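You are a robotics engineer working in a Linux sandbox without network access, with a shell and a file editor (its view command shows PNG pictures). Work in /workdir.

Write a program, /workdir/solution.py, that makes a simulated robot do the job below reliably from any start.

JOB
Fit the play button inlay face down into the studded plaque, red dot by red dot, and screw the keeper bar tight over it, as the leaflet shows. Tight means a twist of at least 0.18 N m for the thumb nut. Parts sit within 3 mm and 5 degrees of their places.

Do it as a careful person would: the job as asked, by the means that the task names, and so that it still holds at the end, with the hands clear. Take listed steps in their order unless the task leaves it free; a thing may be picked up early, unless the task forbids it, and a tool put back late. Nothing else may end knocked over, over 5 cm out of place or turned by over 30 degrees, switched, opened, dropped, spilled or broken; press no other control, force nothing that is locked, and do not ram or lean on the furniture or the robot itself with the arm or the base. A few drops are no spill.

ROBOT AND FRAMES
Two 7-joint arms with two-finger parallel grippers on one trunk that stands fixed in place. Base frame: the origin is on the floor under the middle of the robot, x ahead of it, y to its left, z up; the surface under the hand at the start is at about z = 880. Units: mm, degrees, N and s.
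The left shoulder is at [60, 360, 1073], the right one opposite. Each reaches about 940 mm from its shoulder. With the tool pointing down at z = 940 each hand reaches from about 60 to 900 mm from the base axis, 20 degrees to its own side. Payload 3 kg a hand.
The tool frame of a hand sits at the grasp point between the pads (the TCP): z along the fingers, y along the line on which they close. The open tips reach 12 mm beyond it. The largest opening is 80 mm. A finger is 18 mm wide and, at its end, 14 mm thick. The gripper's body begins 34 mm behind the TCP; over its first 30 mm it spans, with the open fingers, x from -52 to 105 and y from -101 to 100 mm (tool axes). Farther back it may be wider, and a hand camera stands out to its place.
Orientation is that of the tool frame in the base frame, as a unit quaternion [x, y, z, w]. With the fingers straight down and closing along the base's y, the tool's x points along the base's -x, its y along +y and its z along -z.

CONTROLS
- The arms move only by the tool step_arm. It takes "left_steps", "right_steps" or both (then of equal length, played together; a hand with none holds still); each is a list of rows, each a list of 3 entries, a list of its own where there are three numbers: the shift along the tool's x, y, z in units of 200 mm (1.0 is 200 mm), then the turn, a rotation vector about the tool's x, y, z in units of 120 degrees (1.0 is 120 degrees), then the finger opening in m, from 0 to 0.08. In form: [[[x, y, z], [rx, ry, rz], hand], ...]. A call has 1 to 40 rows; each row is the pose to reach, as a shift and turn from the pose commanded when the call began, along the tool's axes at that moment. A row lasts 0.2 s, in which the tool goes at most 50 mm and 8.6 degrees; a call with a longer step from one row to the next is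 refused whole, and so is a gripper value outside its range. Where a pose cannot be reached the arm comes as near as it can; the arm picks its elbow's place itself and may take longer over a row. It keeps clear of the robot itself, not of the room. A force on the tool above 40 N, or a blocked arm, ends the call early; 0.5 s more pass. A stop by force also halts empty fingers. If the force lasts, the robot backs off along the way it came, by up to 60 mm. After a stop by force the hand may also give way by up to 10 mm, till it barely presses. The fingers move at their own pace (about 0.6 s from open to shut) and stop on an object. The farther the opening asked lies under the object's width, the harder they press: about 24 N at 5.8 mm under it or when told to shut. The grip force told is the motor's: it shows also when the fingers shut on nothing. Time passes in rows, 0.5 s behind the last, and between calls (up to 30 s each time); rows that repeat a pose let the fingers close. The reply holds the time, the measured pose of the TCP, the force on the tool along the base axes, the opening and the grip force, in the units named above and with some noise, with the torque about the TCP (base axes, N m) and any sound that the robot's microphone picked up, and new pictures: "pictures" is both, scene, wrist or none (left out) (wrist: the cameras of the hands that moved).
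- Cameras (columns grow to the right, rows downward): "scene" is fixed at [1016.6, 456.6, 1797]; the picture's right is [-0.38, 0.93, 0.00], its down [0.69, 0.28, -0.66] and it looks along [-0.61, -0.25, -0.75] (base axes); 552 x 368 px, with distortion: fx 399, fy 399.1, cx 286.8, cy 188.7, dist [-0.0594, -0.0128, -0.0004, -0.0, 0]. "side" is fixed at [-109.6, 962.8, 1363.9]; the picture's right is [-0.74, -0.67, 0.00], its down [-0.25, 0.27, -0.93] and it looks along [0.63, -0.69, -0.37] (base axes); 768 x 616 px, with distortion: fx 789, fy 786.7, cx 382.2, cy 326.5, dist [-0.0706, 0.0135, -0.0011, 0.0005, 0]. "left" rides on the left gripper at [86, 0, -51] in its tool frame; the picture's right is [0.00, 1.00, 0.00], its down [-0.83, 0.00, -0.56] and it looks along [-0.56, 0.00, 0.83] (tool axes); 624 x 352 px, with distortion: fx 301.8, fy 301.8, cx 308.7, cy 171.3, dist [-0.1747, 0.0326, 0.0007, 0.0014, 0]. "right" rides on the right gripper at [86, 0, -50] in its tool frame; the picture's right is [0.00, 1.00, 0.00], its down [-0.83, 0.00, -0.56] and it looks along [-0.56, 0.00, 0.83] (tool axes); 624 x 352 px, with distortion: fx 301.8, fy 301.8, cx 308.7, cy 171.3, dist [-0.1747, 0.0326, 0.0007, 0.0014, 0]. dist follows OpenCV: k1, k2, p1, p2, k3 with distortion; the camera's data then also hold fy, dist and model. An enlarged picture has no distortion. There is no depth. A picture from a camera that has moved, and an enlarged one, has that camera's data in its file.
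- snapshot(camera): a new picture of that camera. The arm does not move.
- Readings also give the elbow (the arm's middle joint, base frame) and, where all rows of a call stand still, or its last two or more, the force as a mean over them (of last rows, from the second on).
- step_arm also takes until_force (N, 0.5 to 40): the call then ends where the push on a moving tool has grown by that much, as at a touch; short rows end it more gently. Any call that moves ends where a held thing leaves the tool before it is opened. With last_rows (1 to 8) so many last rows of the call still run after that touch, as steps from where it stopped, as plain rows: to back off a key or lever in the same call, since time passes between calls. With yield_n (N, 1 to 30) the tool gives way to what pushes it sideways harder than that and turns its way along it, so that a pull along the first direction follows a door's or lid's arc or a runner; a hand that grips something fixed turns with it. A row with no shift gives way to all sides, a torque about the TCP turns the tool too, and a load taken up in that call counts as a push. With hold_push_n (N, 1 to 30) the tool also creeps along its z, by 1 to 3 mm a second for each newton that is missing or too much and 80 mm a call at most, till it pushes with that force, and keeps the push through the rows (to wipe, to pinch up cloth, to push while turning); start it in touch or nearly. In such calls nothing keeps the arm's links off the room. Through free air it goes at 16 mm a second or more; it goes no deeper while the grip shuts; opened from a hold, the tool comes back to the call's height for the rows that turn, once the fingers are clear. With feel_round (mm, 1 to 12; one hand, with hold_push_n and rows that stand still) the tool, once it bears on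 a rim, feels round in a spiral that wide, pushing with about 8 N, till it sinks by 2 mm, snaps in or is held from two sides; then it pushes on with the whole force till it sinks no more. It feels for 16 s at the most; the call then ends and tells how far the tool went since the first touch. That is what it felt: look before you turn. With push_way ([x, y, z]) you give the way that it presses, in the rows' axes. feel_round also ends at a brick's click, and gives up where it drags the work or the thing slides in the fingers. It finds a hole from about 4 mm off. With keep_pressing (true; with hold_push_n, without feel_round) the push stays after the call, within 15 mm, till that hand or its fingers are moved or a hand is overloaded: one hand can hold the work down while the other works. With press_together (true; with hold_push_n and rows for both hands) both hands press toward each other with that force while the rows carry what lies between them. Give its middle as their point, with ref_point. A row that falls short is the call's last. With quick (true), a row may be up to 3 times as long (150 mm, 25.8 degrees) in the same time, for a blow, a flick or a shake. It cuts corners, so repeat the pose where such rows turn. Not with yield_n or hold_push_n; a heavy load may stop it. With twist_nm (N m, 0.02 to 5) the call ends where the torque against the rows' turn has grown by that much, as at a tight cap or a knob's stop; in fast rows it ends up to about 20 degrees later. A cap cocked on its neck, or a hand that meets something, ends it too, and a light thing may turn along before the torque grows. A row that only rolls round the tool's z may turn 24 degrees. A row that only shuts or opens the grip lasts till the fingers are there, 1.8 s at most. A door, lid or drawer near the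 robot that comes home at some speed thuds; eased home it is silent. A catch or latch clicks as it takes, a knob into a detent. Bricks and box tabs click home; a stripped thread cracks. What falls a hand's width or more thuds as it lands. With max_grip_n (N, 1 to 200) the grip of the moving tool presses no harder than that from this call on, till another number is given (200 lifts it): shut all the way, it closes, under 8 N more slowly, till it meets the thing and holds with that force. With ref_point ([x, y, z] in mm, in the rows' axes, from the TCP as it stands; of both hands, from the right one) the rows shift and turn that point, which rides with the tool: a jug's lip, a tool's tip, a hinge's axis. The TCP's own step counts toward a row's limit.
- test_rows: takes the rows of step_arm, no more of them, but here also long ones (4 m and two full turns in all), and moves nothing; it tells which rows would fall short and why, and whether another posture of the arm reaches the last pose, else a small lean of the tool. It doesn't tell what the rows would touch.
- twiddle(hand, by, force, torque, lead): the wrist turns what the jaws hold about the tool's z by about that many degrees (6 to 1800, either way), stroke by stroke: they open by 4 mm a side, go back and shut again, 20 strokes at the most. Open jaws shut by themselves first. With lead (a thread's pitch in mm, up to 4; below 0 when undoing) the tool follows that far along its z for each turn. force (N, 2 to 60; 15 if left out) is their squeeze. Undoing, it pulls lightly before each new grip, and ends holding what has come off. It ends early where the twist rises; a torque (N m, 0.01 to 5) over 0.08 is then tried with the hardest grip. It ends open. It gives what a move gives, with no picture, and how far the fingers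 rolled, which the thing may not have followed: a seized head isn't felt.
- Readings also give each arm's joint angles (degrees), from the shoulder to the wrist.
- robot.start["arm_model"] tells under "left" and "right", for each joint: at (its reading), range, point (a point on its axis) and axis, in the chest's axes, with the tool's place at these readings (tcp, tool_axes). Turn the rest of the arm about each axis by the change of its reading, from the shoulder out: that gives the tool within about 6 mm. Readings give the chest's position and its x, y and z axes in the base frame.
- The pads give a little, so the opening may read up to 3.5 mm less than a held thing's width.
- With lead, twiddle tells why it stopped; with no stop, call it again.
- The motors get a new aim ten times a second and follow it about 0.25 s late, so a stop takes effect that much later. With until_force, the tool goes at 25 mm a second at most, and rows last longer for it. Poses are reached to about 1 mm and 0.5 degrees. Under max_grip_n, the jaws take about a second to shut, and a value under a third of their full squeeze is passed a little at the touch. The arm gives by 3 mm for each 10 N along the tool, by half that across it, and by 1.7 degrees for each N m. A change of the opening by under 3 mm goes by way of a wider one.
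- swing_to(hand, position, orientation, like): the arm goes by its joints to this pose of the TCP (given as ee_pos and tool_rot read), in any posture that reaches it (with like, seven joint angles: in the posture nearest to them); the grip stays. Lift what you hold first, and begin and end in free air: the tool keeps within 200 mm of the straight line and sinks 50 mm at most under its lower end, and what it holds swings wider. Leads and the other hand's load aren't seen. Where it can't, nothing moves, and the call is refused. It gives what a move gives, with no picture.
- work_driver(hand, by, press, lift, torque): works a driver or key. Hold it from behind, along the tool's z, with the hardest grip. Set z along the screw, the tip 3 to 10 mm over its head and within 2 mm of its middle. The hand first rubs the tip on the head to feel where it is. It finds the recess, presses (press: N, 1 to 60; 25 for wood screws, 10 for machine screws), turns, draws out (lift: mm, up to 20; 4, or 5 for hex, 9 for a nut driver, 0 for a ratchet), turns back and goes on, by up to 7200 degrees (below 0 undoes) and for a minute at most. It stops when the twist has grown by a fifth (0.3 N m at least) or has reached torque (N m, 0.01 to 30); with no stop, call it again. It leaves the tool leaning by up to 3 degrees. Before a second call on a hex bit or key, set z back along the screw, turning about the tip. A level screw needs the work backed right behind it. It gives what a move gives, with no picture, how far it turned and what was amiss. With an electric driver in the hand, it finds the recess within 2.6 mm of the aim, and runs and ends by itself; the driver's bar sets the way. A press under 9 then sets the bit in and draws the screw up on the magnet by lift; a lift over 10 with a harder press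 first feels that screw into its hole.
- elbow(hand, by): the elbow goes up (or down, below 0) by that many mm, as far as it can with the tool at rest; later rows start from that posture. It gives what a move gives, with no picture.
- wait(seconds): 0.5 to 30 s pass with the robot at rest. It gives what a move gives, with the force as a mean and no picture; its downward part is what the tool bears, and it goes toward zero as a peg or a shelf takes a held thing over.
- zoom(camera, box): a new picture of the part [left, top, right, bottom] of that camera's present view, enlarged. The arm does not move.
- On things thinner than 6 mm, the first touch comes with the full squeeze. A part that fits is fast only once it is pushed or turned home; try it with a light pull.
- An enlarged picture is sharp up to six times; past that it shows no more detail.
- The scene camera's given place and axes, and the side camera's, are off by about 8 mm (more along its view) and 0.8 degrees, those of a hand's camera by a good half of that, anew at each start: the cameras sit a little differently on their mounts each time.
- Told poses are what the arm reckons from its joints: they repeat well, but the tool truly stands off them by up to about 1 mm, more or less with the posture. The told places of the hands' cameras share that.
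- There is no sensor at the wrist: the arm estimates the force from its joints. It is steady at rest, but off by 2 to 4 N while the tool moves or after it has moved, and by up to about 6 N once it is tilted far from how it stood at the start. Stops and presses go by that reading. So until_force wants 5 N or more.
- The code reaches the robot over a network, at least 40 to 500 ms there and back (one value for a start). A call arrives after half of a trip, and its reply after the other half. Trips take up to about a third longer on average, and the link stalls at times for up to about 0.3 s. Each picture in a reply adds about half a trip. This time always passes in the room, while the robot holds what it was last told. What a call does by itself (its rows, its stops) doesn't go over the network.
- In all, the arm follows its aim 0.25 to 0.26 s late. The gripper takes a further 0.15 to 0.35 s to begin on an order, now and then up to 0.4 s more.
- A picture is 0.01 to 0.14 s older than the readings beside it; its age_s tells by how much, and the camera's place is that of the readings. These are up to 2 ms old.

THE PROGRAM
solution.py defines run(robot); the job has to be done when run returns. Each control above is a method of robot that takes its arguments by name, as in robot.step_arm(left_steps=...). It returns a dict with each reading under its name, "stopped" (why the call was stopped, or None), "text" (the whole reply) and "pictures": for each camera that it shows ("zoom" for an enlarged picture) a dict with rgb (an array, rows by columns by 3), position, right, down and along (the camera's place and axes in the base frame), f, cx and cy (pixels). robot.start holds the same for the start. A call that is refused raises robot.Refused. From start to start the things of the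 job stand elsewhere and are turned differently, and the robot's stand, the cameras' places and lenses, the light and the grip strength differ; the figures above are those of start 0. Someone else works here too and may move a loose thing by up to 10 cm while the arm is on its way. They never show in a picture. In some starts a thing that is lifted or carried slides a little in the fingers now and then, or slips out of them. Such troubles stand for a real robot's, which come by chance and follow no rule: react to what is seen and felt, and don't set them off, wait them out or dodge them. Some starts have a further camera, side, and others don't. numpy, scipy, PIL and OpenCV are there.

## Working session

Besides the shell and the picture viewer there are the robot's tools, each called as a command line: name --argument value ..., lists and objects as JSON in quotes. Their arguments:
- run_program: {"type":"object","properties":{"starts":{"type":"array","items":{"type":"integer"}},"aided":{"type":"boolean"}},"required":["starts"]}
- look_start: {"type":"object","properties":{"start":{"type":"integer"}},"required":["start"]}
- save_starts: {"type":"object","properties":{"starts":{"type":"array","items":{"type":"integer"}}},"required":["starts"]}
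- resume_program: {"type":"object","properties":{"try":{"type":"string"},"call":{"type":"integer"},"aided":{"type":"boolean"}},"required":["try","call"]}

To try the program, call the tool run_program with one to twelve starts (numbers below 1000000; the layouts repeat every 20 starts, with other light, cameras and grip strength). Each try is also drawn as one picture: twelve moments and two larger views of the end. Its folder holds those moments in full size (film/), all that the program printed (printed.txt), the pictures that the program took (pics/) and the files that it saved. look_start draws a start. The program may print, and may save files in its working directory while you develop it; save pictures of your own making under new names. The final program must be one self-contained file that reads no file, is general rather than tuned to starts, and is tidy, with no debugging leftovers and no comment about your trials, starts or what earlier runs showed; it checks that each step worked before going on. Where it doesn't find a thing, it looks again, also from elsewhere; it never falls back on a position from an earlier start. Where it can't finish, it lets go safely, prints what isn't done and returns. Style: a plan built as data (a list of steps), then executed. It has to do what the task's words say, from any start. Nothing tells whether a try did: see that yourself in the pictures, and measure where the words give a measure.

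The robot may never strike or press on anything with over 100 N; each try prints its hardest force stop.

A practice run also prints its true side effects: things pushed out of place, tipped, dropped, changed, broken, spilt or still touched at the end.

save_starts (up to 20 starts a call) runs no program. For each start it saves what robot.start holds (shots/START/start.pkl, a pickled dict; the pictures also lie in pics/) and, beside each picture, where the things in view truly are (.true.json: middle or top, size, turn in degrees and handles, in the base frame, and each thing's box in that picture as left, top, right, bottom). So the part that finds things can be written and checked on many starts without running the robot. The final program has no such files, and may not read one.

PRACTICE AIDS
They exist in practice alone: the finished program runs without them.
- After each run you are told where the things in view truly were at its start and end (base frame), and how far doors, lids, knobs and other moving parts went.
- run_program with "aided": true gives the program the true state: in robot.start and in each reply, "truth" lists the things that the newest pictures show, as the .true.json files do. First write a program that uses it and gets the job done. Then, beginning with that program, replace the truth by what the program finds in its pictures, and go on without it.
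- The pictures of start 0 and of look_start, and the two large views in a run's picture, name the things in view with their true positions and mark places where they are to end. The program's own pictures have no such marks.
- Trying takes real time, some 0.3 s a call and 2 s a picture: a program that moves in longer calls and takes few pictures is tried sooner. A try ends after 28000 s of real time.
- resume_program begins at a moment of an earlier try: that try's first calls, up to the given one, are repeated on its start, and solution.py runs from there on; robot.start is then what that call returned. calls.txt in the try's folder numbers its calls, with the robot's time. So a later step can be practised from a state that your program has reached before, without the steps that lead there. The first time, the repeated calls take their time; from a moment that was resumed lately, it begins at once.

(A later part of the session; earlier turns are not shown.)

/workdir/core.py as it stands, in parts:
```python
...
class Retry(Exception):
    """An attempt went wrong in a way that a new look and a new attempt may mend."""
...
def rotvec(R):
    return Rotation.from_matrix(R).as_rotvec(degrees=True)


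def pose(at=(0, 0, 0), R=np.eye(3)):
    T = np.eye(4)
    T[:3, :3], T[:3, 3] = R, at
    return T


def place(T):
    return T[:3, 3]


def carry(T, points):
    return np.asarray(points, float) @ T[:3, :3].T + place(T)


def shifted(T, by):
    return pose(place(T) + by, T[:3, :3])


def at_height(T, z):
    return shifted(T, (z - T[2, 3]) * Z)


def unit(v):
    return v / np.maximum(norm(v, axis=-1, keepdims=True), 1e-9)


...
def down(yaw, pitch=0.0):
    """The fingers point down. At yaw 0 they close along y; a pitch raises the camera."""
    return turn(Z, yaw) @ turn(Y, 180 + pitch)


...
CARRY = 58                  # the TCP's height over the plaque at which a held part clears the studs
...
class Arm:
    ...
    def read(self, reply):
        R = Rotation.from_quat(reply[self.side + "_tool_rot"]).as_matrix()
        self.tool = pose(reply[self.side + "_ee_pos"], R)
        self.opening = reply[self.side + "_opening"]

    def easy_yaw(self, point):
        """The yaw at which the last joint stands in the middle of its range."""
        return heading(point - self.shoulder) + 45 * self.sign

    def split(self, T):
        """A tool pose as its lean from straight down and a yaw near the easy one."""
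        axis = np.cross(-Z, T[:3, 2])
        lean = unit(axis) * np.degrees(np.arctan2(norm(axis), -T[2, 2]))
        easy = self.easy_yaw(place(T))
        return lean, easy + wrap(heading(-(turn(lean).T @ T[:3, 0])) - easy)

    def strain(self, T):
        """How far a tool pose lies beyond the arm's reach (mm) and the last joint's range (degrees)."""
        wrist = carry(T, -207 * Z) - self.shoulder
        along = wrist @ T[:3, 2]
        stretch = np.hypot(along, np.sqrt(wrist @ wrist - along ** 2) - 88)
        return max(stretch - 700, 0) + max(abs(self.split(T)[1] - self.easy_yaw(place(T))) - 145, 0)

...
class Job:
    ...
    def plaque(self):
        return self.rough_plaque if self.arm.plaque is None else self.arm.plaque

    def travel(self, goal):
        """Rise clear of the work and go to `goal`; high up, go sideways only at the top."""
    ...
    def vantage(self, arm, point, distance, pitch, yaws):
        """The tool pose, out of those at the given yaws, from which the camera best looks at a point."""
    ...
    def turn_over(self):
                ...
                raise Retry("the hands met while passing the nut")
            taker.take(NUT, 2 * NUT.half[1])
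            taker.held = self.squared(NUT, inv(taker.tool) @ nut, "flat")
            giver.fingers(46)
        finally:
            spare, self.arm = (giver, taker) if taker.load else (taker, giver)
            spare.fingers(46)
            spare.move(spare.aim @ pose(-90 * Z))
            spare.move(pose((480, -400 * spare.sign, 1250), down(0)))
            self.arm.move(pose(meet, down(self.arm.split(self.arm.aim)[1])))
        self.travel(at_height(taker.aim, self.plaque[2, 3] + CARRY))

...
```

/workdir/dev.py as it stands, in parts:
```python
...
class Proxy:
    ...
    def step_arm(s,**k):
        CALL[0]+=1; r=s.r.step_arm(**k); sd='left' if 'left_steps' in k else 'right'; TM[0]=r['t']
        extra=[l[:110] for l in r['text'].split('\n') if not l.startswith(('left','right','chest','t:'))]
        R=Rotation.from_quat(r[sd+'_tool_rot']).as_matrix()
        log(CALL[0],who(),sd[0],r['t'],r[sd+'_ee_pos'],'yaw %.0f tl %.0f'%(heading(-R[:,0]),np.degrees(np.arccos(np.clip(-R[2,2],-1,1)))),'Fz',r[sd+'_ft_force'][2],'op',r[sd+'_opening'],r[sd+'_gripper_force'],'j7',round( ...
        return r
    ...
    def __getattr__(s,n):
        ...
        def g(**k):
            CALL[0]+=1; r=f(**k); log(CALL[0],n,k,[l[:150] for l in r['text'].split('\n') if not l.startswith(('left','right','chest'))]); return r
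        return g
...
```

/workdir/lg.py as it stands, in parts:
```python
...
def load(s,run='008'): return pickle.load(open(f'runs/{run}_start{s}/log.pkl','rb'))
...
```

```bash
cd /workdir && sed -n 338,600p core.py
```

```text
    between = np.clip(0.5 * (a - c) / np.minimum(a - 2 * b + c, -1e-9), -1, 1)
    miss = offsets[peak[1] + 1] + between * (offsets[1] - offsets[0])
    weight = clear[peak] * (merit[peak] > 0)
    return points, way, miss, weight, weight * np.exp(-0.5 * (miss / max(0.35, 1 / density, reach / 5)) ** 2)


@dataclass
class Fit:
    pose: np.ndarray
    score: float            # to choose between fits
    quality: float          # the share of the edges that is seen where it should be, in the worst view


def refine(views, edges, T, reaches, prior, slack, mount_slack=None):
    """Move the pose T till the edges lie on those in the views. `slack` says how far it may stray from
    `prior`, along and about the prior's axes. With `mount_slack`, the camera's mount is fitted too."""
    axes, mount = prior[:3, :3], views[0].mount
    free = 6 if mount_slack is None else 12
    stiff = np.array([*slack, *(mount_slack or ())], float) ** -2
    for reach in reaches:
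        rows, misses, weights = [], [], []
        for view in views:
            points, way, miss, weight, _ = read_edges(view, edges, T, reach)
            rows.append(np.hstack([
                sign * np.hstack([way @ about, np.radians(np.cross(points - pivot, way)) @ about])
                for sign, pivot, about in ((1, place(T), axes), (-1, place(view.camera), view.camera[:3, :3]))]))
            misses.append(miss)
            weights.append(weight)
        J, miss, weight = np.vstack(rows)[:, :free], np.concatenate(misses), np.concatenate(weights)
        strayed = np.concatenate([np.r_[place(D), rotvec(D[:3, :3])] for D in (inv(prior) @ T, mount)])[:free]
        step = np.zeros(free)
        for width in (reach / 2, reach / 4, reach / 6):
            w = weight / (1 + ((miss - J @ step) / width) ** 2) / (0.4 + reach / 2) ** 2
            step = np.linalg.solve(J.T @ (J * w[:, None]) + np.diag(stiff), J.T @ (w * miss) - stiff * strayed)
        T = pose(place(T) + axes @ step[:3], turn(axes @ step[3:6]) @ T[:3, :3])
        if mount_slack:
            mount[:] = mount @ pose(step[6:9], turn(step[9:]))
    agreement = [read_edges(view, edges, T, reaches[-1])[4] for view in views]
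    return Fit(T, sum((a - 0.3).sum() for a in agreement), min(a.mean() if len(a) else 0 for a in agreement))


def fit_part(views, kind, guesses, slack):
    """The best fit from any of the guesses, or from a random step away from the best so far."""
    def polish(T, prior):
        return refine(views, kind.edges, T, (3, 2, 1.5, 1, 1), prior, slack), prior

    def best_of(results):
        return max(results, key=lambda result: result[0].score)

    rough = sorted(((refine(views, kind.edges, T, (5, 4, 2.5), T, slack), T) for T in guesses),
                   key=lambda result: -result[0].score)
    best, prior = best_of([polish(fit.pose, T) for fit, T in rough[:6]])
    random = np.random.default_rng(0)
    for _ in range(16):
        step = random.normal(0, np.minimum(slack, np.r_[2.5, 2.5, 2.5, 200 / np.array(kind.half)[[1, 0, 0]]] * 0.7))
        best, prior = best_of([(best, prior), polish(best.pose @ pose(step[:3], turn(step[3:])), prior)])
    return best


def crossing(views, points):
    """Where the lines of sight through these points come nearest to each other."""
    eyes = [place(view.camera) for view in views]
    across = [np.eye(3) - np.outer(ray, ray) for ray in unit(np.array(points) - eyes)]
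    return np.linalg.solve(sum(across), sum(A @ eye for A, eye in zip(across, eyes)))


# ---------------------------------------------------------------------------------------- the arms

TIP = 12                    # the finger tips beyond the TCP
HAND_BODY = np.vstack([patch(32, 100, -34 * Z, 16), patch(14, 14, (91, 0, -34), 14)])


def finger_points(opening):
    return np.array([(x, side * (opening / 2 + out), z) for x in (-9, 0, 9) for side in (-1, 1)
                     for out, z in ((0, TIP), (7, TIP), (14, TIP), (19, -6), (26, -20))])


class Arm:
    """One arm. Rows count from the commanded pose, so that is kept in `aim`; `tool` is the measured one."""

    def __init__(self, robot, side):
        self.robot, self.side = robot, side
        self.sign = 1 if side == "right" else -1
        self.shoulder = np.add(robot.start["chest position"], robot.start["arm_model"][side]["point"][0])
        self.read(robot.start)
        self.aim, self.grip = self.tool, 80
        self.mount = np.eye(4)
        self.lens = View(robot.start["pictures"][side], self.mount)
        self.lens_in_tool = inv(self.tool) @ self.lens.told
        self.plaque = None      # the plaque's pose as this arm measures it
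        self.load = None        # the kind of part that it holds,
        self.held = None        # that part's pose in the tool's frame,
        self.width = None       # and the opening on it

    def read(self, reply):
        R = Rotation.from_quat(reply[self.side + "_tool_rot"]).as_matrix()
        self.tool = pose(reply[self.side + "_ee_pos"], R)
        self.opening = reply[self.side + "_opening"]

    def easy_yaw(self, point):
        """The yaw at which the last joint stands in the middle of its range."""
        return heading(point - self.shoulder) + 45 * self.sign

    def split(self, T):
        """A tool pose as its lean from straight down and a yaw near the easy one."""
        axis = np.cross(-Z, T[:3, 2])
        lean = unit(axis) * np.degrees(np.arctan2(norm(axis), -T[2, 2]))
        easy = self.easy_yaw(place(T))
        return lean, easy + wrap(heading(-(turn(lean).T @ T[:3, 0])) - easy)

    def strain(self, T):
        """How far a tool pose lies beyond the arm's reach (mm) and the last joint's range (degrees)."""
        wrist = carry(T, -207 * Z) - self.shoulder
        along = wrist @ T[:3, 2]
        stretch = np.hypot(along, np.sqrt(wrist @ wrist - along ** 2) - 88)
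        return max(stretch - 700, 0) + max(abs(self.split(T)[1] - self.easy_yaw(place(T))) - 145, 0)

    def send(self, steps, goal, **options):
        """Play steps (shift, turn) that end at `goal`. True if the call was stopped."""
        rows = [[list(shift / 200), list(rotation / 120), self.grip / 1000] for shift, rotation in steps]
        reply = self.robot.step_arm(**{self.side + "_steps": rows}, **options)
        self.read(reply)
        lag = inv(goal) @ self.tool
        arrived = norm(place(lag)) < 2 and norm(rotvec(lag[:3, :3])) < 2
        self.aim = goal if arrived and not reply["stopped"] else self.tool
        if self.load and self.opening < self.width - 5:
            name, self.load = self.load.name, None
            raise Retry(f"the {name} left the fingers")
        return bool(reply["stopped"])

    def follow(self, waypoints, step, **options):
        """Go through the waypoints in rows of `step` mm. True if something stopped the arm."""
        path, start = [], self.aim
        for end in waypoints:
            (lean0, yaw0), (lean1, yaw1) = self.split(start), self.split(end)
            angle = norm(lean1 - lean0) + abs(yaw1 - yaw0)
            n = int(np.ceil(max(norm(place(end) - place(start)) / step, angle / 8) - 0.01))
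            path += [pose(place(start) + k / n * (place(end) - place(start)),
                          turn(lean0 + k / n * (lean1 - lean0)) @ down(yaw0 + k / n * (yaw1 - yaw0)))
                     for k in range(1, n + 1)]
            start = end
        path.append(start)
        for first in range(0, len(path), 21):
            part = path[first:first + 21]
            steps = [(place(D), rotvec(D[:3, :3])) for D in inv(self.aim) @ np.array(part)]
            if self.send(steps, part[-1], **options):
                return True
        return False

    def move(self, *waypoints, step=None):
        if self.follow(waypoints, step or (30 if self.load else 45)):
            raise Retry(f"the {self.side} arm was stopped on its way")

    def settle(self, T, step=10):
        """Move to a pose, and make up for what the arm misses it by."""
        self.move(T, step=step)
        for _ in range(2):
            error = place(T) - place(self.tool)
            if norm(error[:2]) < 0.35:
                break
            self.move(shifted(self.aim, error))
        if norm(place(T) - place(self.tool)) > 2:
            raise Retry(f"the {self.side} arm falls short")

    def feel(self, by, step, force=8):
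        """Shift the tool until it meets something. True if it did."""
        return self.follow([shifted(self.aim, by)], step, until_force=force)

    def fingers(self, opening):
        self.grip = opening
        if opening:
            self.load = None
        self.send([(0 * Z, 0 * Z)], self.aim)

    def take(self, kind, width):
        self.fingers(0)
        if not -4 < self.opening - width < 2.5:
            raise Retry(f"the fingers closed to {self.opening:.0f} mm on the {kind.name}")
        self.load, self.width = kind, self.opening

    def roll(self, degrees, advance=0.0, rate=23.5, **options):
        """Turn about the tool's z, `rate` degrees a row. True if the call was stopped."""
        n = int(np.ceil(abs(degrees) / rate))
        steps = [(advance * k / n * Z, degrees * k / n * Z) for k in range(1, n + 1)]
        return self.send(steps, self.aim @ pose(advance * Z, turn(Z, degrees)), **options)

    def picture(self, points=None):
        """A new view: of these points, enlarged, or else all that the camera sees."""
        if points is None:
            picture = self.robot.snapshot(camera=self.side)["pictures"][self.side]
        else:
            self.lens.told = self.tool @ self.lens_in_tool
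            pixels = self.lens.project(points)
            low = np.clip(pixels.min(0), 0, self.lens.size - 40)
            high = np.clip(pixels.max(0), low + 40, self.lens.size)
            picture = self.robot.zoom(camera=self.side, box=[int(v) for v in (*low, *high)])["pictures"]["zoom"]
        view = View(picture, self.mount)
        view.blockers = [(self.tool @ pose((0, side * (self.opening / 2 + out), z)), (9.5, out - 0.5, 13))
                         for side in (-1, 1) for out, z in ((8, -1), (14, -25))]
        return view


# ----------------------------------------------------------------------------------------- the job

SEEN = 0.5                  # a fit of this quality is trusted
FREE = (8, 8, 8, 25, 25, 15)
NUDGED = (4, 4, 0.7, 1, 1, 4)
STROKE = 260                # degrees that the wrist turns a nut in one grip


class Job:
    def __init__(self, robot):
        self.arms = {side: Arm(robot, side) for side in ("left", "right")}
        self.arm = None         # the arm that is over the bench; the other one is parked
        self.rough_plaque = None
        self.loose = []         # (kind, pose) of the parts that were last seen lying about
        self.seated = {}        # seat: the pose of its part in the plaque's frame

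    # ---- getting about

    @property
    def plaque(self):
        return self.rough_plaque if self.arm.plaque is None else self.arm.plaque

    def travel(self, goal):
        """Rise clear of the work and go to `goal`; high up, go sideways only at the top."""
        arm = self.arm
        safe = 0 if self.plaque is None else self.plaque[2, 3] + CARRY
        start, end = (at_height(T, max(T[2, 3], safe)) for T in (arm.aim, goal))
        way = place(end) - place(start)
        corner = start
        if abs(way[2]) > 120:
            corner = shifted(start, way * ((1, 0, 1) if way[2] > 0 else (0, 1, 0)))
        arm.move(start, corner, end)

    def park(self):
        self.travel(pose((480, -400 * self.arm.sign, 1250), down(0)))

    def use(self, arm):
        if self.arm is not arm:
            if self.arm:
                self.park()
            self.arm = arm

    def other(self, arm):
        return self.arms["left" if arm.side == "right" else "right"]

    def clash(self, points, skip=None):
        """A cost for points that come down on, or close beside, the fixtures and the parts."""
        boxes = [(self.plaque @ T, half) for T, half in FIXTURES]
        boxes += [(self.plaque @ T, seat.kind.half) for seat, T in self.seated.items()]
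        boxes += [(T, kind.half) for kind, T in self.loose if skip is None or norm(place(T) - place(skip)) > 18]
        cost = 0.0
        for T, half in boxes:
            low = points[points[:, 2] < T[2, 3] + half[2] + 0.5]
            if len(low):
                gaps = np.abs(carry(inv(T), low))[:, :2] - half[:2]
                cost += np.interp(gaps.max(1).min(), (-15, 0, 2, 10), (100, 30, 6, 0))
        return cost

    def overhang(self, tool):
        """A cost for the hand standing out past the board's back and sides, where other things stand."""
        x, y, _ = carry(inv(self.plaque @ BOARD[0]) @ tool, HAND_BODY).T
```

```bash
cd /workdir && sed -n 600,812p core.py
```

```text
        x, y, _ = carry(inv(self.plaque @ BOARD[0]) @ tool, HAND_BODY).T
        return max(np.maximum(x - BOARD[1][0], np.abs(y) - BOARD[1][1]).max(), 0) / 20

    def vantage(self, arm, point, distance, pitch, yaws):
        """The tool pose, out of those at the given yaws, from which the camera best looks at a point."""
        camera = arm.lens_in_tool
        sight = place(camera) + distance * turn(Y, 12) @ camera[:3, 2]
        tools = [pose(point - down(yaw, pitch) @ sight, down(yaw, pitch)) for yaw in yaws]
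        if len(tools) == 1:
            return tools[0]
        now = arm.split(arm.aim)[1]
        return min(tools, key=lambda T: arm.strain(T) + self.overhang(T) + abs(arm.split(T)[1] - now) / 100)

    # ---- looking

    def look(self, T=None, half=None, through=None):
        """A view of a box. All known parts hide what is behind them, except the one given in `through`."""
        arm = self.arm
        view = arm.picture(None if T is None else corners(T, half))
        view.blockers += [(self.plaque @ at, np.add(seat.kind.half, (1.5, 1.5, 0.3)))
                          for seat, at in self.seated.items() if seat is not through]
        if arm.load and through is not arm:
            view.blockers.append((arm.tool @ arm.held, np.add(arm.load.half, 2)))
        return view

    def find_plaque(self):
        for arm in self.arms.values():
            self.use(arm)
        for x, y in ((600, -60), (520, -200), (680, 60), (520, 120)):
            self.travel(self.vantage(self.arm, np.array([x, y, 880]), 480, 15, [0]))
            score, found = scan(self.look(), PLAQUE, np.array([x, y, 914]), (200, 280))[0]
            if score > PLAQUE.likely:
                self.rough_plaque = found
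                return
        raise Stuck("the plaque is not to be seen")

    def calibrate(self, side):
        """Fit the plaque's pose and the camera's mount together, to views from three ways."""
        arm = self.arms[side]
        self.use(arm)
        rough, easy = self.rough_plaque, arm.easy_yaw(place(self.rough_plaque))
        for extra in (0, 25, -25):
            views = []
            for distance, pitch, yaw in ((250, 0, -65), (175, -18, -45), (170, 8, 45)):
                self.travel(self.vantage(arm, place(rough), distance, pitch, [easy + arm.sign * yaw + extra]))
                views.append(self.look(rough, PLAQUE.half))
            for guess in (0 * Z, 8 * Z, -8 * Z, 5 * X, -5 * X, 5 * Y, -5 * Y):
                arm.mount[:] = pose(guess)
                start = scan(views[0], PLAQUE, place(rough), (20, 20))[0][1]
                fit = refine(views, PLAQUE.edges, start, (9, 7, 6, 4, 3, 2, 1.5, 1, 1), rough,
                             (20, 20, 0.7, 0.1, 0.1, 5), mount_slack=(3, 3, 5, 0.4, 0.4, 0.4))
                if fit.quality > 0.7:
                    arm.plaque = self.rough_plaque = fit.pose
                    return
            arm.mount[:] = np.eye(4)
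        raise Stuck(f"the {side} camera gets no clear view of the plaque")

    def measure_plaque(self):
        """The plaque has play between its fences, and the arm's error changes with its posture."""
        view = self.look(self.plaque, PLAQUE.half)
        fit = refine([view], PLAQUE_OUTSIDE if self.seated else PLAQUE.edges, self.plaque, (4, 3, 2, 1.5, 1, 1),
                     self.plaque, (1.5, 1.5, 0.5, 0.02, 0.02, 1))
        if fit.quality < SEEN:
            raise Retry("the plaque is not seen where it was")
        self.arm.plaque = fit.pose

    def survey(self, kind, x, y):
        """Note the loose parts seen from high over the board. Gives the likeliest places for one kind."""
        self.use(self.arms["right" if y < 0 else "left"])
        yaw = heading(self.plaque[:3, 0])
        self.travel(self.vantage(self.arm, carry(self.plaque, (x, y, -19)), 380, 20, [yaw]))
        view, middle = self.look(), carry(self.plaque, (25, -85, -13))
        wanted = {seat.kind for seat in (POCKET, STUDS, RIGHT_STUD, LEFT_STUD) if seat not in self.seated}
        found = {k: [T for score, T in scan(view, k, middle, (200, 340), 3) if score > k.likely] for k in wanted}
        self.loose = [(k, T) for k in wanted for T in found[k][:2 if k is NUT else 1]]
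        return found[kind]

    def inspect(self, kind, rough):
        """The pose of a part from two close views, or None if there is no such part."""
        easy = self.arm.easy_yaw(place(rough))
        distance = 165 + 0.7 * kind.half[0]
        tool = self.vantage(self.arm, place(rough), distance, 12, np.arange(easy - 135, easy + 136, 15))
        if self.arm.strain(tool) > 40:
            self.use(self.other(self.arm))
            easy = self.arm.easy_yaw(place(rough))
            tool = self.vantage(self.arm, place(rough), distance, 12, np.arange(easy - 135, easy + 136, 15))
        views, points = [], []
        for side in (1, -1):
            self.travel(shifted(tool, side * unit(tool[:3, :3].T[:2] * (1, 1, 0)).T @ (25, 30)))
            views.append(self.look(rough, np.add(kind.half, (16, 16, 4))))
            score, rough = scan(views[-1], kind, place(rough), (30, 30))[0]
            points.append(place(rough))
            if score < 0.8 * kind.likely:
                return None
        middle = crossing(views, points)
        if abs(middle[2] - rough[2, 3]) > 45:
            return None
        fit = fit_part(views, kind, [pose(middle, rough[:3, :3]) @ lean for lean in kind.leans], FREE)
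        if kind is NUT:
            fit = max(fit, fit_part(views, kind, [fit.pose @ NUT_UPSIDE_DOWN], FREE), key=lambda f: f.score)
        return self.upright(kind, fit.pose) if fit.quality > SEEN else None

    def upright(self, kind, T):
        """The bar is the same on both faces: call the one that looks up, or off the board, its top."""
        outward = Z + 0.3 * unit(place(T) - place(self.plaque @ BOARD[0]))
        return T @ pose(R=turn(X, 180)) if kind is BAR and T[:3, 2] @ outward < 0 else T

    def find(self, kind, hint):
        found = None if hint is None else self.inspect(kind, hint)
        tried = []
        lookouts = LOOKOUTS[1::-1] + LOOKOUTS[2:] if kind is INLAY else LOOKOUTS
        for x, y in lookouts[:1] + lookouts:
            if found is not None:
                break
            spots = [T for T in self.survey(kind, x, y) if sum(norm(place(T) - p) < 20 for p in tried) < 2]
            for spot in spots[:2]:
                found = self.inspect(kind, spot)
                tried.append(place(spot))
                if found is not None:
                    break
        if found is None:
            raise Stuck(f"the {kind.name} is not to be seen")
        return found

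    def confirm(self, kind, T, tolerance):
        """The pose of a part that should still be at T."""
        fit = fit_part([self.look(T, np.add(kind.half, 8))], kind, [T], NUDGED)
        if fit.quality < SEEN or norm(place(fit.pose) - place(T)) > tolerance:
            raise Retry(f"the {kind.name} is no longer where it was")
        return fit.pose

    def measure_load(self):
        """Where the part sits in the fingers. They keep it square, but it may slide and tip between them."""
        arm, kind = self.arm, self.arm.load
        T = arm.tool @ arm.held
        view = self.look(T, np.add(kind.half, (8, 5, 6)), through=arm)
        slack = np.abs(arm.held[:3, :3].T) @ (6, 0.5, 4), np.abs(arm.held[:3, :3].T) @ (0.7, 10, 0.7)
        for guesses in ([(0, 0, 0)], product((-8, 0, 8), (0, 5), (-25, -12, 0, 12, 25))):
            fit = fit_part([view], kind, [arm.tool @ pose(place(arm.held) + (x, 0, z), turn(Y, tip) @ arm.held[:3, :3])
                                          for x, z, tip in guesses], np.concatenate(slack))
            if fit.quality > 0.65:
                break
        if fit.quality < SEEN:
            raise Retry(f"the {kind.name} is not seen clearly in the fingers")
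        arm.held = inv(arm.tool) @ fit.pose

    def measure_seat(self, seat, lift):
        """How a part lies on its seat: its offset in the plaque's frame, and its turn in degrees."""
        kind, T = seat.kind, self.plaque @ shifted(seat.pose, lift * Z)
        view = self.look(T, np.add(kind.half, (6, 6, 8)), through=seat)
        slack = (0.3, 0.3, 3, 2, 2, 1) if kind is NUT else (1, 1, 2, 2, 2, 2)
        fit = fit_part([view], kind, [shifted(T, z * Z) for z in (0, -3, 3)], slack)
        if fit.quality < SEEN:
            raise Retry(f"the {kind.name} is not seen on its seat")
        found = inv(self.plaque) @ fit.pose
        error = tilt(found) if kind is NUT else norm(rotvec(seat.pose[:3, :3].T @ found[:3, :3]))
        return place(found) - place(seat.pose), error

    # ---- picking up

    def lie(self, kind, T):
        """How a part lies: "flat", "leaning" or "on edge"."""
        lean = min(tilt(T), 180 - tilt(T))
        return "flat" if lean < kind.flat else "leaning" if lean < 70 else "on edge"

    def grips(self, kind, T):
        """The ways to grip a part from above: (tool pose, width between the fingers, cost)."""
        lie, axis = self.lie(kind, T), T[:3, 2] * np.sign(T[2, 2])
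        if lie == "flat":
            yaws = range(0, 360, 15) if kind is NUT else heading(T[:3, 0]) + np.array([0, 180])
            for yaw, shift in product(yaws, kind.shifts):
                at = carry(T, shift * X) + (TIP + kind.clearance - kind.half[2]) * Z
                yield pose(at, down(yaw)), 2 * kind.half[1], abs(shift) / 8
        elif lie == "leaning":
            for yaw, out in product(heading(axis) + np.array([0, 180]), (0, 2, 4)):
                at = carry(T, 2 * Z) + out * unit(axis * (1, 1, 0)) + (TIP - 6) * Z
                yield pose(at, down(yaw)), 2 * kind.half[1], out / 2
        else:
            for yaw, shift, depth in product(heading(axis) + np.array([90, -90]), kind.shifts, (11, 3.5)):
                at = carry(T, shift * X) + (TIP + kind.half[1] - depth) * Z
                yield pose(at, down(yaw)), 2 * kind.half[2], abs(shift) / 8 + (11 - depth) / 4

    def seat_tool(self, arm, seat, held):
        """The tool pose that brings a part, held so, to rest on its seat."""
        rest = arm.plaque @ shifted(seat.pose, seat.thread * Z)
        tools = [rest @ pose(R=turn(Z, spin)) @ inv(held) for spin in seat.kind.spins]
        wanted = heading(arm.plaque[:3, 0]) + 90 * arm.sign
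        return min(tools, key=lambda T: abs(wrap(arm.split(T)[1] - wanted)))

    def pick(self, seat, T, failed):
        """Grip the part at T and lift it. `failed` collects the grips that met something."""
        kind, lie = seat.kind, self.lie(seat.kind, T)

        def cost(arm, tool, width, extra):
            points = carry(tool, np.vstack([finger_points(width + 12), HAND_BODY]))
            extra += self.clash(points, skip=T) + self.overhang(tool) + 3 * arm.strain(tool) + 3 * (arm is not self.arm)
            extra += abs(arm.split(tool)[1] - arm.split(self.arm.aim)[1]) / 200
            extra += 20 * sum(norm(place(tool) - place(F)) < 5 and tool[:3, 0] @ F[:3, 0] > 0.9 for F in failed)
            if lie == "flat" and tilt(T) < 90:
                extra += 8 * (arm.strain(self.seat_tool(arm, seat, inv(tool) @ T)) > 0)
            return extra

        arm, tool, width, _ = min(((arm, *grip) for arm in self.arms.values() for grip in self.grips(kind, T)),
                                  key=lambda option: cost(*option))
        self.use(arm)
        arm.grip = width + 12
        self.travel(tool)
        top = corners(T, kind.half)[:, 2].max() if lie == "flat" else T[2, 3] + kind.half[1]
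        failed.append(tool)
        if arm.feel((top + 6 + TIP - arm.aim[2, 3]) * Z, 8):
            raise Retry(f"the hand met something over the {kind.name}")
        failed.pop()
        seen = self.confirm(kind, T, 8)
```

```bash
cd /workdir && cat > t7.py <<'E'
import pickle, numpy as np, core
from core import *
np.set_printoptions(suppress=True,precision=1)
class R: start=pickle.load(open('shots/0/start.pkl','rb'))
j=Job(R); a=j.arms['right']; j.arm=a
print(a.shoulder)
for x,y,d,p in ((600,-60,480,15),(560,-100,480,15),(560,-100,420,10),(560,-100,420,0),(540,-150,450,10)):
    T=j.vantage(a,np.array([x,y,880]),d,p,[0]); print(place(T),a.strain(T), place(T@a.lens_in_tool))
rough=pose((582,18,914)); easy=a.easy_yaw(place(rough))
for distance, pitch, yaw in ((250, 0, -65), (175, -18, -45), (170, 8, 45)):
    T=j.vantage(a, place(rough), distance, pitch, [easy + a.sign * yaw]); print(place(T),a.strain(T),a.split(T))
print(R.start['text'])
E
python t7.py; grep -rn "short" runs/00[1-8]*/dbg.txt 2>/dev/null | head -5; ls runs
```

```text
[  60.1 -359.8 1073. ]
[ 610.5  -59.2 1285.1] 30.37268396810498 [ 539.6  -59.8 1356.1]
[ 570.5  -99.2 1285.1] 0 [ 499.6  -99.8 1356.1]
[ 547.9  -99.2 1225.8] 0 [ 471.   -99.8 1290.4]
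[ 488.   -99.2 1218.4] 0 [ 401.1  -99.8 1268.7]
[ 521.5 -149.2 1255.1] 0 [ 444.7 -149.8 1319.7]
[ 574.4   16.6 1095.1] 0 (array([ 0., -0.,  0.]), np.float64(15.900533461017275))
[ 569.6    9.8 1026.6] 0 (array([ 10.6, -14.6,   0. ]), np.float64(35.90053346101729))
[ 559.6   47.8 1016.9] 0 (array([-6.5, -4.7,  0. ]), np.float64(125.90053346101726))
t: 0.0
left_ee_pos: [540.6, 145.5, 1238.6]
left_tool_rot: [0.0, 1.0, 0.0, 0.0]
left_ft_force: [0.0, 0.0, 0.0]
left_torque: [0.0, 0.0, 0.0]
left_opening: 80.2
left_gripper_force: 0.0
left_joint angles: [16.4, -6.1, 7.1, 100.9, 0.8, 85.2, 23.4]
left_elbow: [103.1, 337.0, 1396.1]
right_ee_pos: [561.4, -263.2, 1197.2]
right_tool_rot: [0.0, 1.0, 0.0, 0.0]
right_ft_force: [0.0, 0.0, 0.0]
right_torque: [0.0, 0.0, 0.0]
right_opening: 80.2
right_gripper_force: 0.0
right_joint angles: [5.3, -9.4, 5.2, 110.6, 0.9, 78.7, 10.2]
right_elbow: [89.0, -349.9, 1397.9]
chest position: [0.1, 0.2, 1073.0]
chest axes: [[1.0, -0.0002, 0.0], [0.0002, 1.0, 0.0], [0.0, 0.0, 1.0]]
002_start0
003_start0
004_start0
005_start0
006_start1
006_start11
006_start4
006_start9
007_start1
007_start11
007_start14
007_start5
007_start9
008_start11
008_start21
008_start24
008_start27
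008_start28
008_start29
008_start30
008_start31
008_start34
008_start35
008_start5
008_start51
009_start0
009_start1
009_start11
009_start4
```

```bash
cd /workdir && python - <<'E'
import re
s=open('dev.py').read()
s=s.replace("extra=[l[:110] for l in r['text'].split('\\n') if not l.startswith(('left','right','chest','t:'))]","extra=[l[:160] for l in r['text'].split('\\n') if not l.startswith(('left_','right_','chest','t:'))]+([('STOPPED',str(r['stopped'])[:30])] if r['stopped'] else [])")
s=s.replace("if not l.startswith(('left','right','chest'))]); return r","if not l.startswith(('left_','right_','chest'))]); return r")
open('dev.py','w').write(s)
E
grep -rhoE "\[['\"].*" runs/00[6-8]*/dbg.txt runs/00[6-8]*/printed.txt 2>/dev/null | sed -E 's/[0-9.-]+/N/g' | sort | uniq -c | sort -rn | head -20; ls runs/008_start21; grep -rh -i "short" runs/*/printed.txt runs/*/*.txt | cut -c1-250 | head
```

```text
     21 ["right joints allow a turn about the tool's z of: [N, N]"] [N, N, N, N, N, N, N]
     10 ["stopped in row N (right hand): the force on the tool changed by as much as was asked; the commanded pose now lies on the row's line, as far along as t"]
      4 ["stopped in row N (right hand): the force on the tool changed by as much as was asked; the commanded pose now lies on the row's line, as far along as "]
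      4 ["stopped in row N (left hand): the force on the tool changed by as much as was asked; the commanded pose now lies on the row's line, as far along as th"]
      2 ['the right tool went since the first touch: [N, N, N]', 'stopped in row N (right hand): it sank and bears again, or is held from two sides; the commanded pose is now the measured one']
      2 ["stopped in row N (left hand): the force on the tool changed by as much as was asked; the commanded pose now lies on the row's line, as far along as t"]
      1 ['stops so far: N, the hardest at N N']
      1 ['stops so far: N, the hardest at N N', 'stopped in row N (right hand): the force on the tool passed its limit at N N (the readings are from after the stop); the commanded pose is now the me']
      1 ['stopped in row N (right hand): the torque grew by the amount asked; the commanded pose is now the measured one']
      1 ['fingers rolled: N', 'strokes: N']
      1 ['fingers rolled: N', 'strokes: N', 'stopped: it turns too hard, or the strokes slip, at about N N m']
calls.txt
dbg.txt
film
film.png
log.pkl
pics
printed.txt
solution.py
```

```bash
cd /workdir && python - <<'E'
s=open('core.py').read()
s=s.replace('''    def strain(self, T):
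        """How far a tool pose lies beyond the arm's reach (mm) and the last joint's range (degrees)."""
        wrist = carry(T, -207 * Z) - self.shoulder
        along = wrist @ T[:3, 2]
        stretch = np.hypot(along, np.sqrt(wrist @ wrist - along ** 2) - 88)
        return max(stretch - 700, 0) + max(abs(self.split(T)[1] - self.easy_yaw(place(T))) - 145, 0)
''','''    def stretch(self, T):
        """How far a tool pose lies beyond the arm's easy reach."""
        wrist = carry(T, -207 * Z) - self.shoulder
        along = wrist @ T[:3, 2]
        return max(np.hypot(along, np.sqrt(wrist @ wrist - along ** 2) - 88) - 700, 0)

    def strain(self, T):
        """That, and by how many degrees the pose lies beyond the last joint's range."""
        return self.stretch(T) + max(abs(self.split(T)[1] - self.easy_yaw(place(T))) - 145, 0)

    def within_reach(self, T):
        while self.stretch(T) > 10:
            T = shifted(T, -5 * unit(place(T) - self.shoulder))
        return T

    def is_at(self, T):
        lag = inv(T) @ self.tool
        return norm(place(lag)) < 3 and norm(rotvec(lag[:3, :3])) < 2.5
''')
s=s.replace('''        lag = inv(goal) @ self.tool
        arrived = norm(place(lag)) < 2 and norm(rotvec(lag[:3, :3])) < 2
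        self.aim = goal if arrived and not reply["stopped"] else self.tool
''','''        self.aim = goal if self.is_at(goal) and not reply["stopped"] else self.tool
''')
s=s.replace('''                return True
        return False

    def move(self''','''                return True
            if not self.is_at(part[-1]):
                raise Retry(f"the {self.side} arm falls short")
        return False

    def move(self''')
s=s.replace('''        """Rise clear of the work and go to `goal`; high up, go sideways only at the top."""
        arm = self.arm
        safe = 0 if self.plaque is None else self.plaque[2, 3] + CARRY
        start, end = (at_height(T, max(T[2, 3], safe)) for T in (arm.aim, goal))
        way = place(end) - place(start)
        corner = start
        if abs(way[2]) > 120:
            corner = shifted(start, way * ((1, 0, 1) if way[2] > 0 else (0, 1, 0)))
        arm.move(start, corner, end)

    def park(self):
        self.travel(pose((480, -400 * self.arm.sign, 1250), down(0)))

    def use(self, arm):
        if self.arm is not arm:
            if self.arm:
                self.park()
            self.arm = arm
''','''        """Rise clear of the work and go to `goal`, or to over it if it lies low."""
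        arm = self.arm
        safe = 0 if self.plaque is None else self.plaque[2, 3] + CARRY
        start, end = (at_height(T, max(T[2, 3], safe)) for T in (arm.aim, goal))
        arm.move(start, arm.within_reach(end))

    def park(self):
        self.travel(self.arm.gate)
        self.arm.move(self.arm.berth)

    def use(self, arm):
        if self.arm is not arm:
            self.park()
            self.arm = arm
            arm.move(arm.gate)
''')
s=s.replace('''        self.aim, self.grip = self.tool, 80
''','''        self.aim, self.grip = self.tool, 80
        self.gate, self.berth = (pose((480, -y * self.sign, 1250), down(0)) for y in (100, 400))
''')
s=s.replace('''        self.arm = None         # the arm that is over the bench; the other one is parked
''','''        self.arm = self.arms["left"]    # the arm that is over the bench; the other one is parked
''')
s=s.replace('''        for arm in self.arms.values():
            self.use(arm)
        for x, y in ((600, -60), (520, -200), (680, 60), (520, 120)):
''','''        self.arm.move(self.arm.berth)
        self.arm = self.arms["right"]
        for x, y in ((570, -60), (520, -200), (680, 60), (520, 120)):
''')
s=s.replace("spare.move(pose((480, -400 * spare.sign, 1250), down(0)))","spare.move(spare.berth)")
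open('core.py','w').write(s)
E
python - <<'E'
import pickle,glob
for s in range(20):
    st=pickle.load(open(f'/workdir/shots/{s}/start.pkl','rb')); print(s,st['left_ee_pos'],st['right_ee_pos'],st['chest position'])
E
```

```text
0 [540.6, 145.5, 1238.6] [561.4, -263.2, 1197.2] [0.1, 0.2, 1073.0]
1 [605.5, 129.4, 1205.7] [567.8, -379.2, 1148.3] [0.0, -0.0, 1072.9]
2 [484.0, 36.1, 1191.1] [413.3, -325.3, 1137.3] [0.1, -0.0, 1072.9]
3 [559.7, -2.4, 1230.4] [426.1, -375.2, 1214.9] [-0.1, 0.1, 1073.0]
4 [509.4, 190.9, 1221.1] [493.7, -169.8, 1138.4] [0.0, 0.0, 1073.0]
5 [554.2, 158.6, 1212.0] [521.8, -282.2, 1216.5] [0.3, 0.0, 1072.9]
6 [516.7, 110.7, 1180.0] [591.0, -318.1, 1155.8] [-0.1, 0.1, 1073.0]
7 [556.2, 61.0, 1242.7] [538.0, -427.0, 1176.2] [0.1, -0.0, 1073.1]
8 [669.8, 183.4, 1138.9] [495.6, -346.2, 1146.1] [-0.2, 0.1, 1073.0]
9 [471.4, 274.0, 1177.4] [662.5, -163.1, 1206.3] [-0.1, 0.0, 1072.9]
10 [551.2, 238.1, 1202.2] [529.6, -213.7, 1228.7] [-0.0, 0.2, 1072.9]
11 [610.9, 16.8, 1139.6] [458.9, -422.5, 1207.5] [0.0, -0.0, 1073.0]
12 [643.0, 239.9, 1157.6] [475.8, -240.7, 1140.6] [0.1, 0.1, 1073.0]
13 [578.6, 35.3, 1150.4] [495.5, -329.9, 1193.9] [0.0, 0.0, 1073.2]
14 [557.1, 143.1, 1194.7] [581.6, -346.2, 1233.3] [0.0, -0.1, 1072.9]
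15 [578.1, 277.8, 1161.5] [621.0, -207.4, 1181.0] [-0.0, -0.1, 1073.1]
16 [478.2, 84.1, 1238.5] [415.7, -366.2, 1208.4] [0.1, -0.0, 1072.9]
17 [531.6, 39.7, 1140.1] [419.2, -310.9, 1159.1] [0.2, -0.1, 1073.1]
18 [561.2, 215.4, 1190.5] [550.5, -312.0, 1150.3] [-0.0, -0.2, 1073.0]
19 [589.5, 60.5, 1245.6] [457.5, -378.3, 1147.1] [0.1, 0.1, 1073.0]
```

run_program --starts '[0,11]' --aided true

```text
start 0: the program ran to its end; ended at 684 s after 440 calls; force stops 0; side effects: none; picture: runs/010_start0/film.png
truly, at the start (base frame, mm): play button inlay middle [555.0, 195.0, 908.0], turned -90.0 degrees; keeper bar middle [568.0, -96.0, 899.0], turned 179.0 degrees; thumb nut middle [555.0, -236.0, 901.0], turned 50.0 degrees; thumb nut middle [462.0, -227.0, 901.0], turned -152.0 degrees; paint pyramid middle [626.0, -430.0, 903.0], turned -91.0 degrees; painted plaque middle [689.0, -473.0, 936.0], turned -90.0 degrees; studded plaque middle [555.0, 20.0, 918.0], turned -90.0 degrees; button kit board middle [555.0, 20.0, 892.0], turned -90.0 degrees; paint pyramid middle [747.0, -420.0, 903.0], turned -52.0 degrees; mixing cup middle [725.0, 115.0, 908.0], turned -90.0 degrees; paint pyramid middle [643.0, -535.0, 903.0], turned -79.0 degrees; glue gun switch middle [893.0, 165.0, 1001.0], slid to 0.0 (shut 0.0, open 8.0); resin mould middle [740.0, 275.0, 888.0], turned -90.0 degrees; cork mat middle [800.0, -75.0, 882.0], turned -89.0 degrees; paint pyramid middle [767.0, -534.0, 903.0], turned -82.0 degrees; lid middle [900.0, 285.0, 1008.0], turned -80.0 degrees
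truly, at the end (base frame, mm): play button inlay middle [580.0, 18.0, 910.0], turned -90.0 degrees; keeper bar middle [580.0, 18.0, 920.0], turned -91.0 degrees; thumb nut middle [581.0, -39.0, 931.0], turned -132.0 degrees; thumb nut middle [581.0, 75.0, 931.0], turned -127.0 degrees; play button leaflet middle [563.0, 560.0, 1013.0], turned -85.0 degrees; painted plaque middle [689.0, -473.0, 936.0], turned -90.0 degrees; paint pyramid middle [626.0, -430.0, 903.0], turned -91.0 degrees; paint pyramid middle [643.0, -535.0, 903.0], turned -79.0 degrees; paint pyramid middle [747.0, -420.0, 903.0], turned -52.0 degrees; lid middle [735.0, 585.0, 936.0], turned -90.0 degrees
truly, parts that move: glue gun switch slides from 0 (shut) to 8 (open) mm: 0 at the start, 0 to 0 on the way, 0 at the end; glue gun trigger slides from 0 (shut) to 10 (open) mm: -0 at the start, -0 to -0 on the way, -0 at the end
[94s] the keeper bar is no longer where it was; trying again
[153s] the right arm falls short; trying again
[672s] the inlay sits 1.3 mm and 1.1 degrees from its place
[674s] the keeper bar sits 1.3 mm and 0.9 degrees from its place
[675s] the thumb nut sits 1.6 mm and 0.8 degrees from its place
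[678s] the thumb nut sits 0.5 mm and 0.7 degrees from its place
t 683.9 cpu 44

start 11: the program ran to its end; ended at 157 s after 89 calls; force stops 0; side effects: none; picture: runs/010_start11/film.png
truly, at the start (base frame, mm): play button inlay middle [505.0, 145.0, 908.0], turned -90.0 degrees; keeper bar middle [384.0, -206.0, 891.0], turned -89.0 degrees; thumb nut middle [486.0, -307.0, 886.0], turned -126.0 degrees; thumb nut middle [556.0, -320.0, 886.0], turned 108.0 degrees; mixing cup middle [675.0, 65.0, 908.0], turned -90.0 degrees; studded plaque middle [505.0, -30.0, 918.0], turned -90.0 degrees; button kit board middle [505.0, -30.0, 892.0], turned -90.0 degrees; glue gun switch middle [843.0, 115.0, 1001.0], slid to 0.0 (shut 0.0, open 8.0); hot glue gun middle [824.0, 115.0, 949.0], turned 180.0 degrees; glue gun trigger middle [829.0, 115.0, 935.0], slid to -0.0 (shut 0.0, open 10.0); cork mat middle [750.0, -125.0, 882.0], turned -88.0 degrees; paint pyramid middle [576.0, -480.0, 903.0], turned -91.0 degrees; painted plaque middle [639.0, -523.0, 936.0], turned -90.0 degrees; resin mould middle [690.0, 225.0, 888.0], turned -90.0 degrees; lid middle [850.0, 235.0, 1008.0], turned -80.0 degrees; paint pyramid middle [593.0, -585.0, 903.0], turned -79.0 degrees
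truly, at the end (base frame, mm): play button inlay middle [531.0, -31.0, 910.0], turned -90.0 degrees; keeper bar middle [383.0, -205.0, 890.0], turned -90.0 degrees; thumb nut middle [486.0, -307.0, 886.0], turned -126.0 degrees; thumb nut middle [556.0, -320.0, 886.0], turned 108.0 degrees; play button leaflet middle [502.0, 470.0, 1013.0], turned -86.0 degrees; painted plaque middle [639.0, -523.0, 936.0], turned -90.0 degrees; paint pyramid middle [576.0, -480.0, 903.0], turned -91.0 degrees; lid middle [685.0, 535.0, 936.0], turned -90.0 degrees; paint pyramid middle [593.0, -585.0, 903.0], turned -79.0 degrees; paint pyramid middle [698.0, -470.0, 903.0], turned -52.0 degrees; glitter jar middle [685.0, 535.0, 909.0], turned -90.0 degrees
truly, parts that move: glue gun switch slides from 0 (shut) to 8 (open) mm: 0 at the start, 0 to 0 on the way, 0 at the end; glue gun trigger slides from 0 (shut) to 10 (open) mm: -0 at the start, -0 to -0 on the way, -0 at the end
[126s] the fingers closed to 8 mm on the keeper bar; trying again
[149s] the right arm falls short; trying again
[151s] Stopped: the right arm falls short. Not done: lay the keeper bar over the studs; put a nut on the right stud; run the right nut down; put a nut on the left stud; tighten the left nut; tighten the right nut; try the left nut again; check the work
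t 157.0 cpu 23
```

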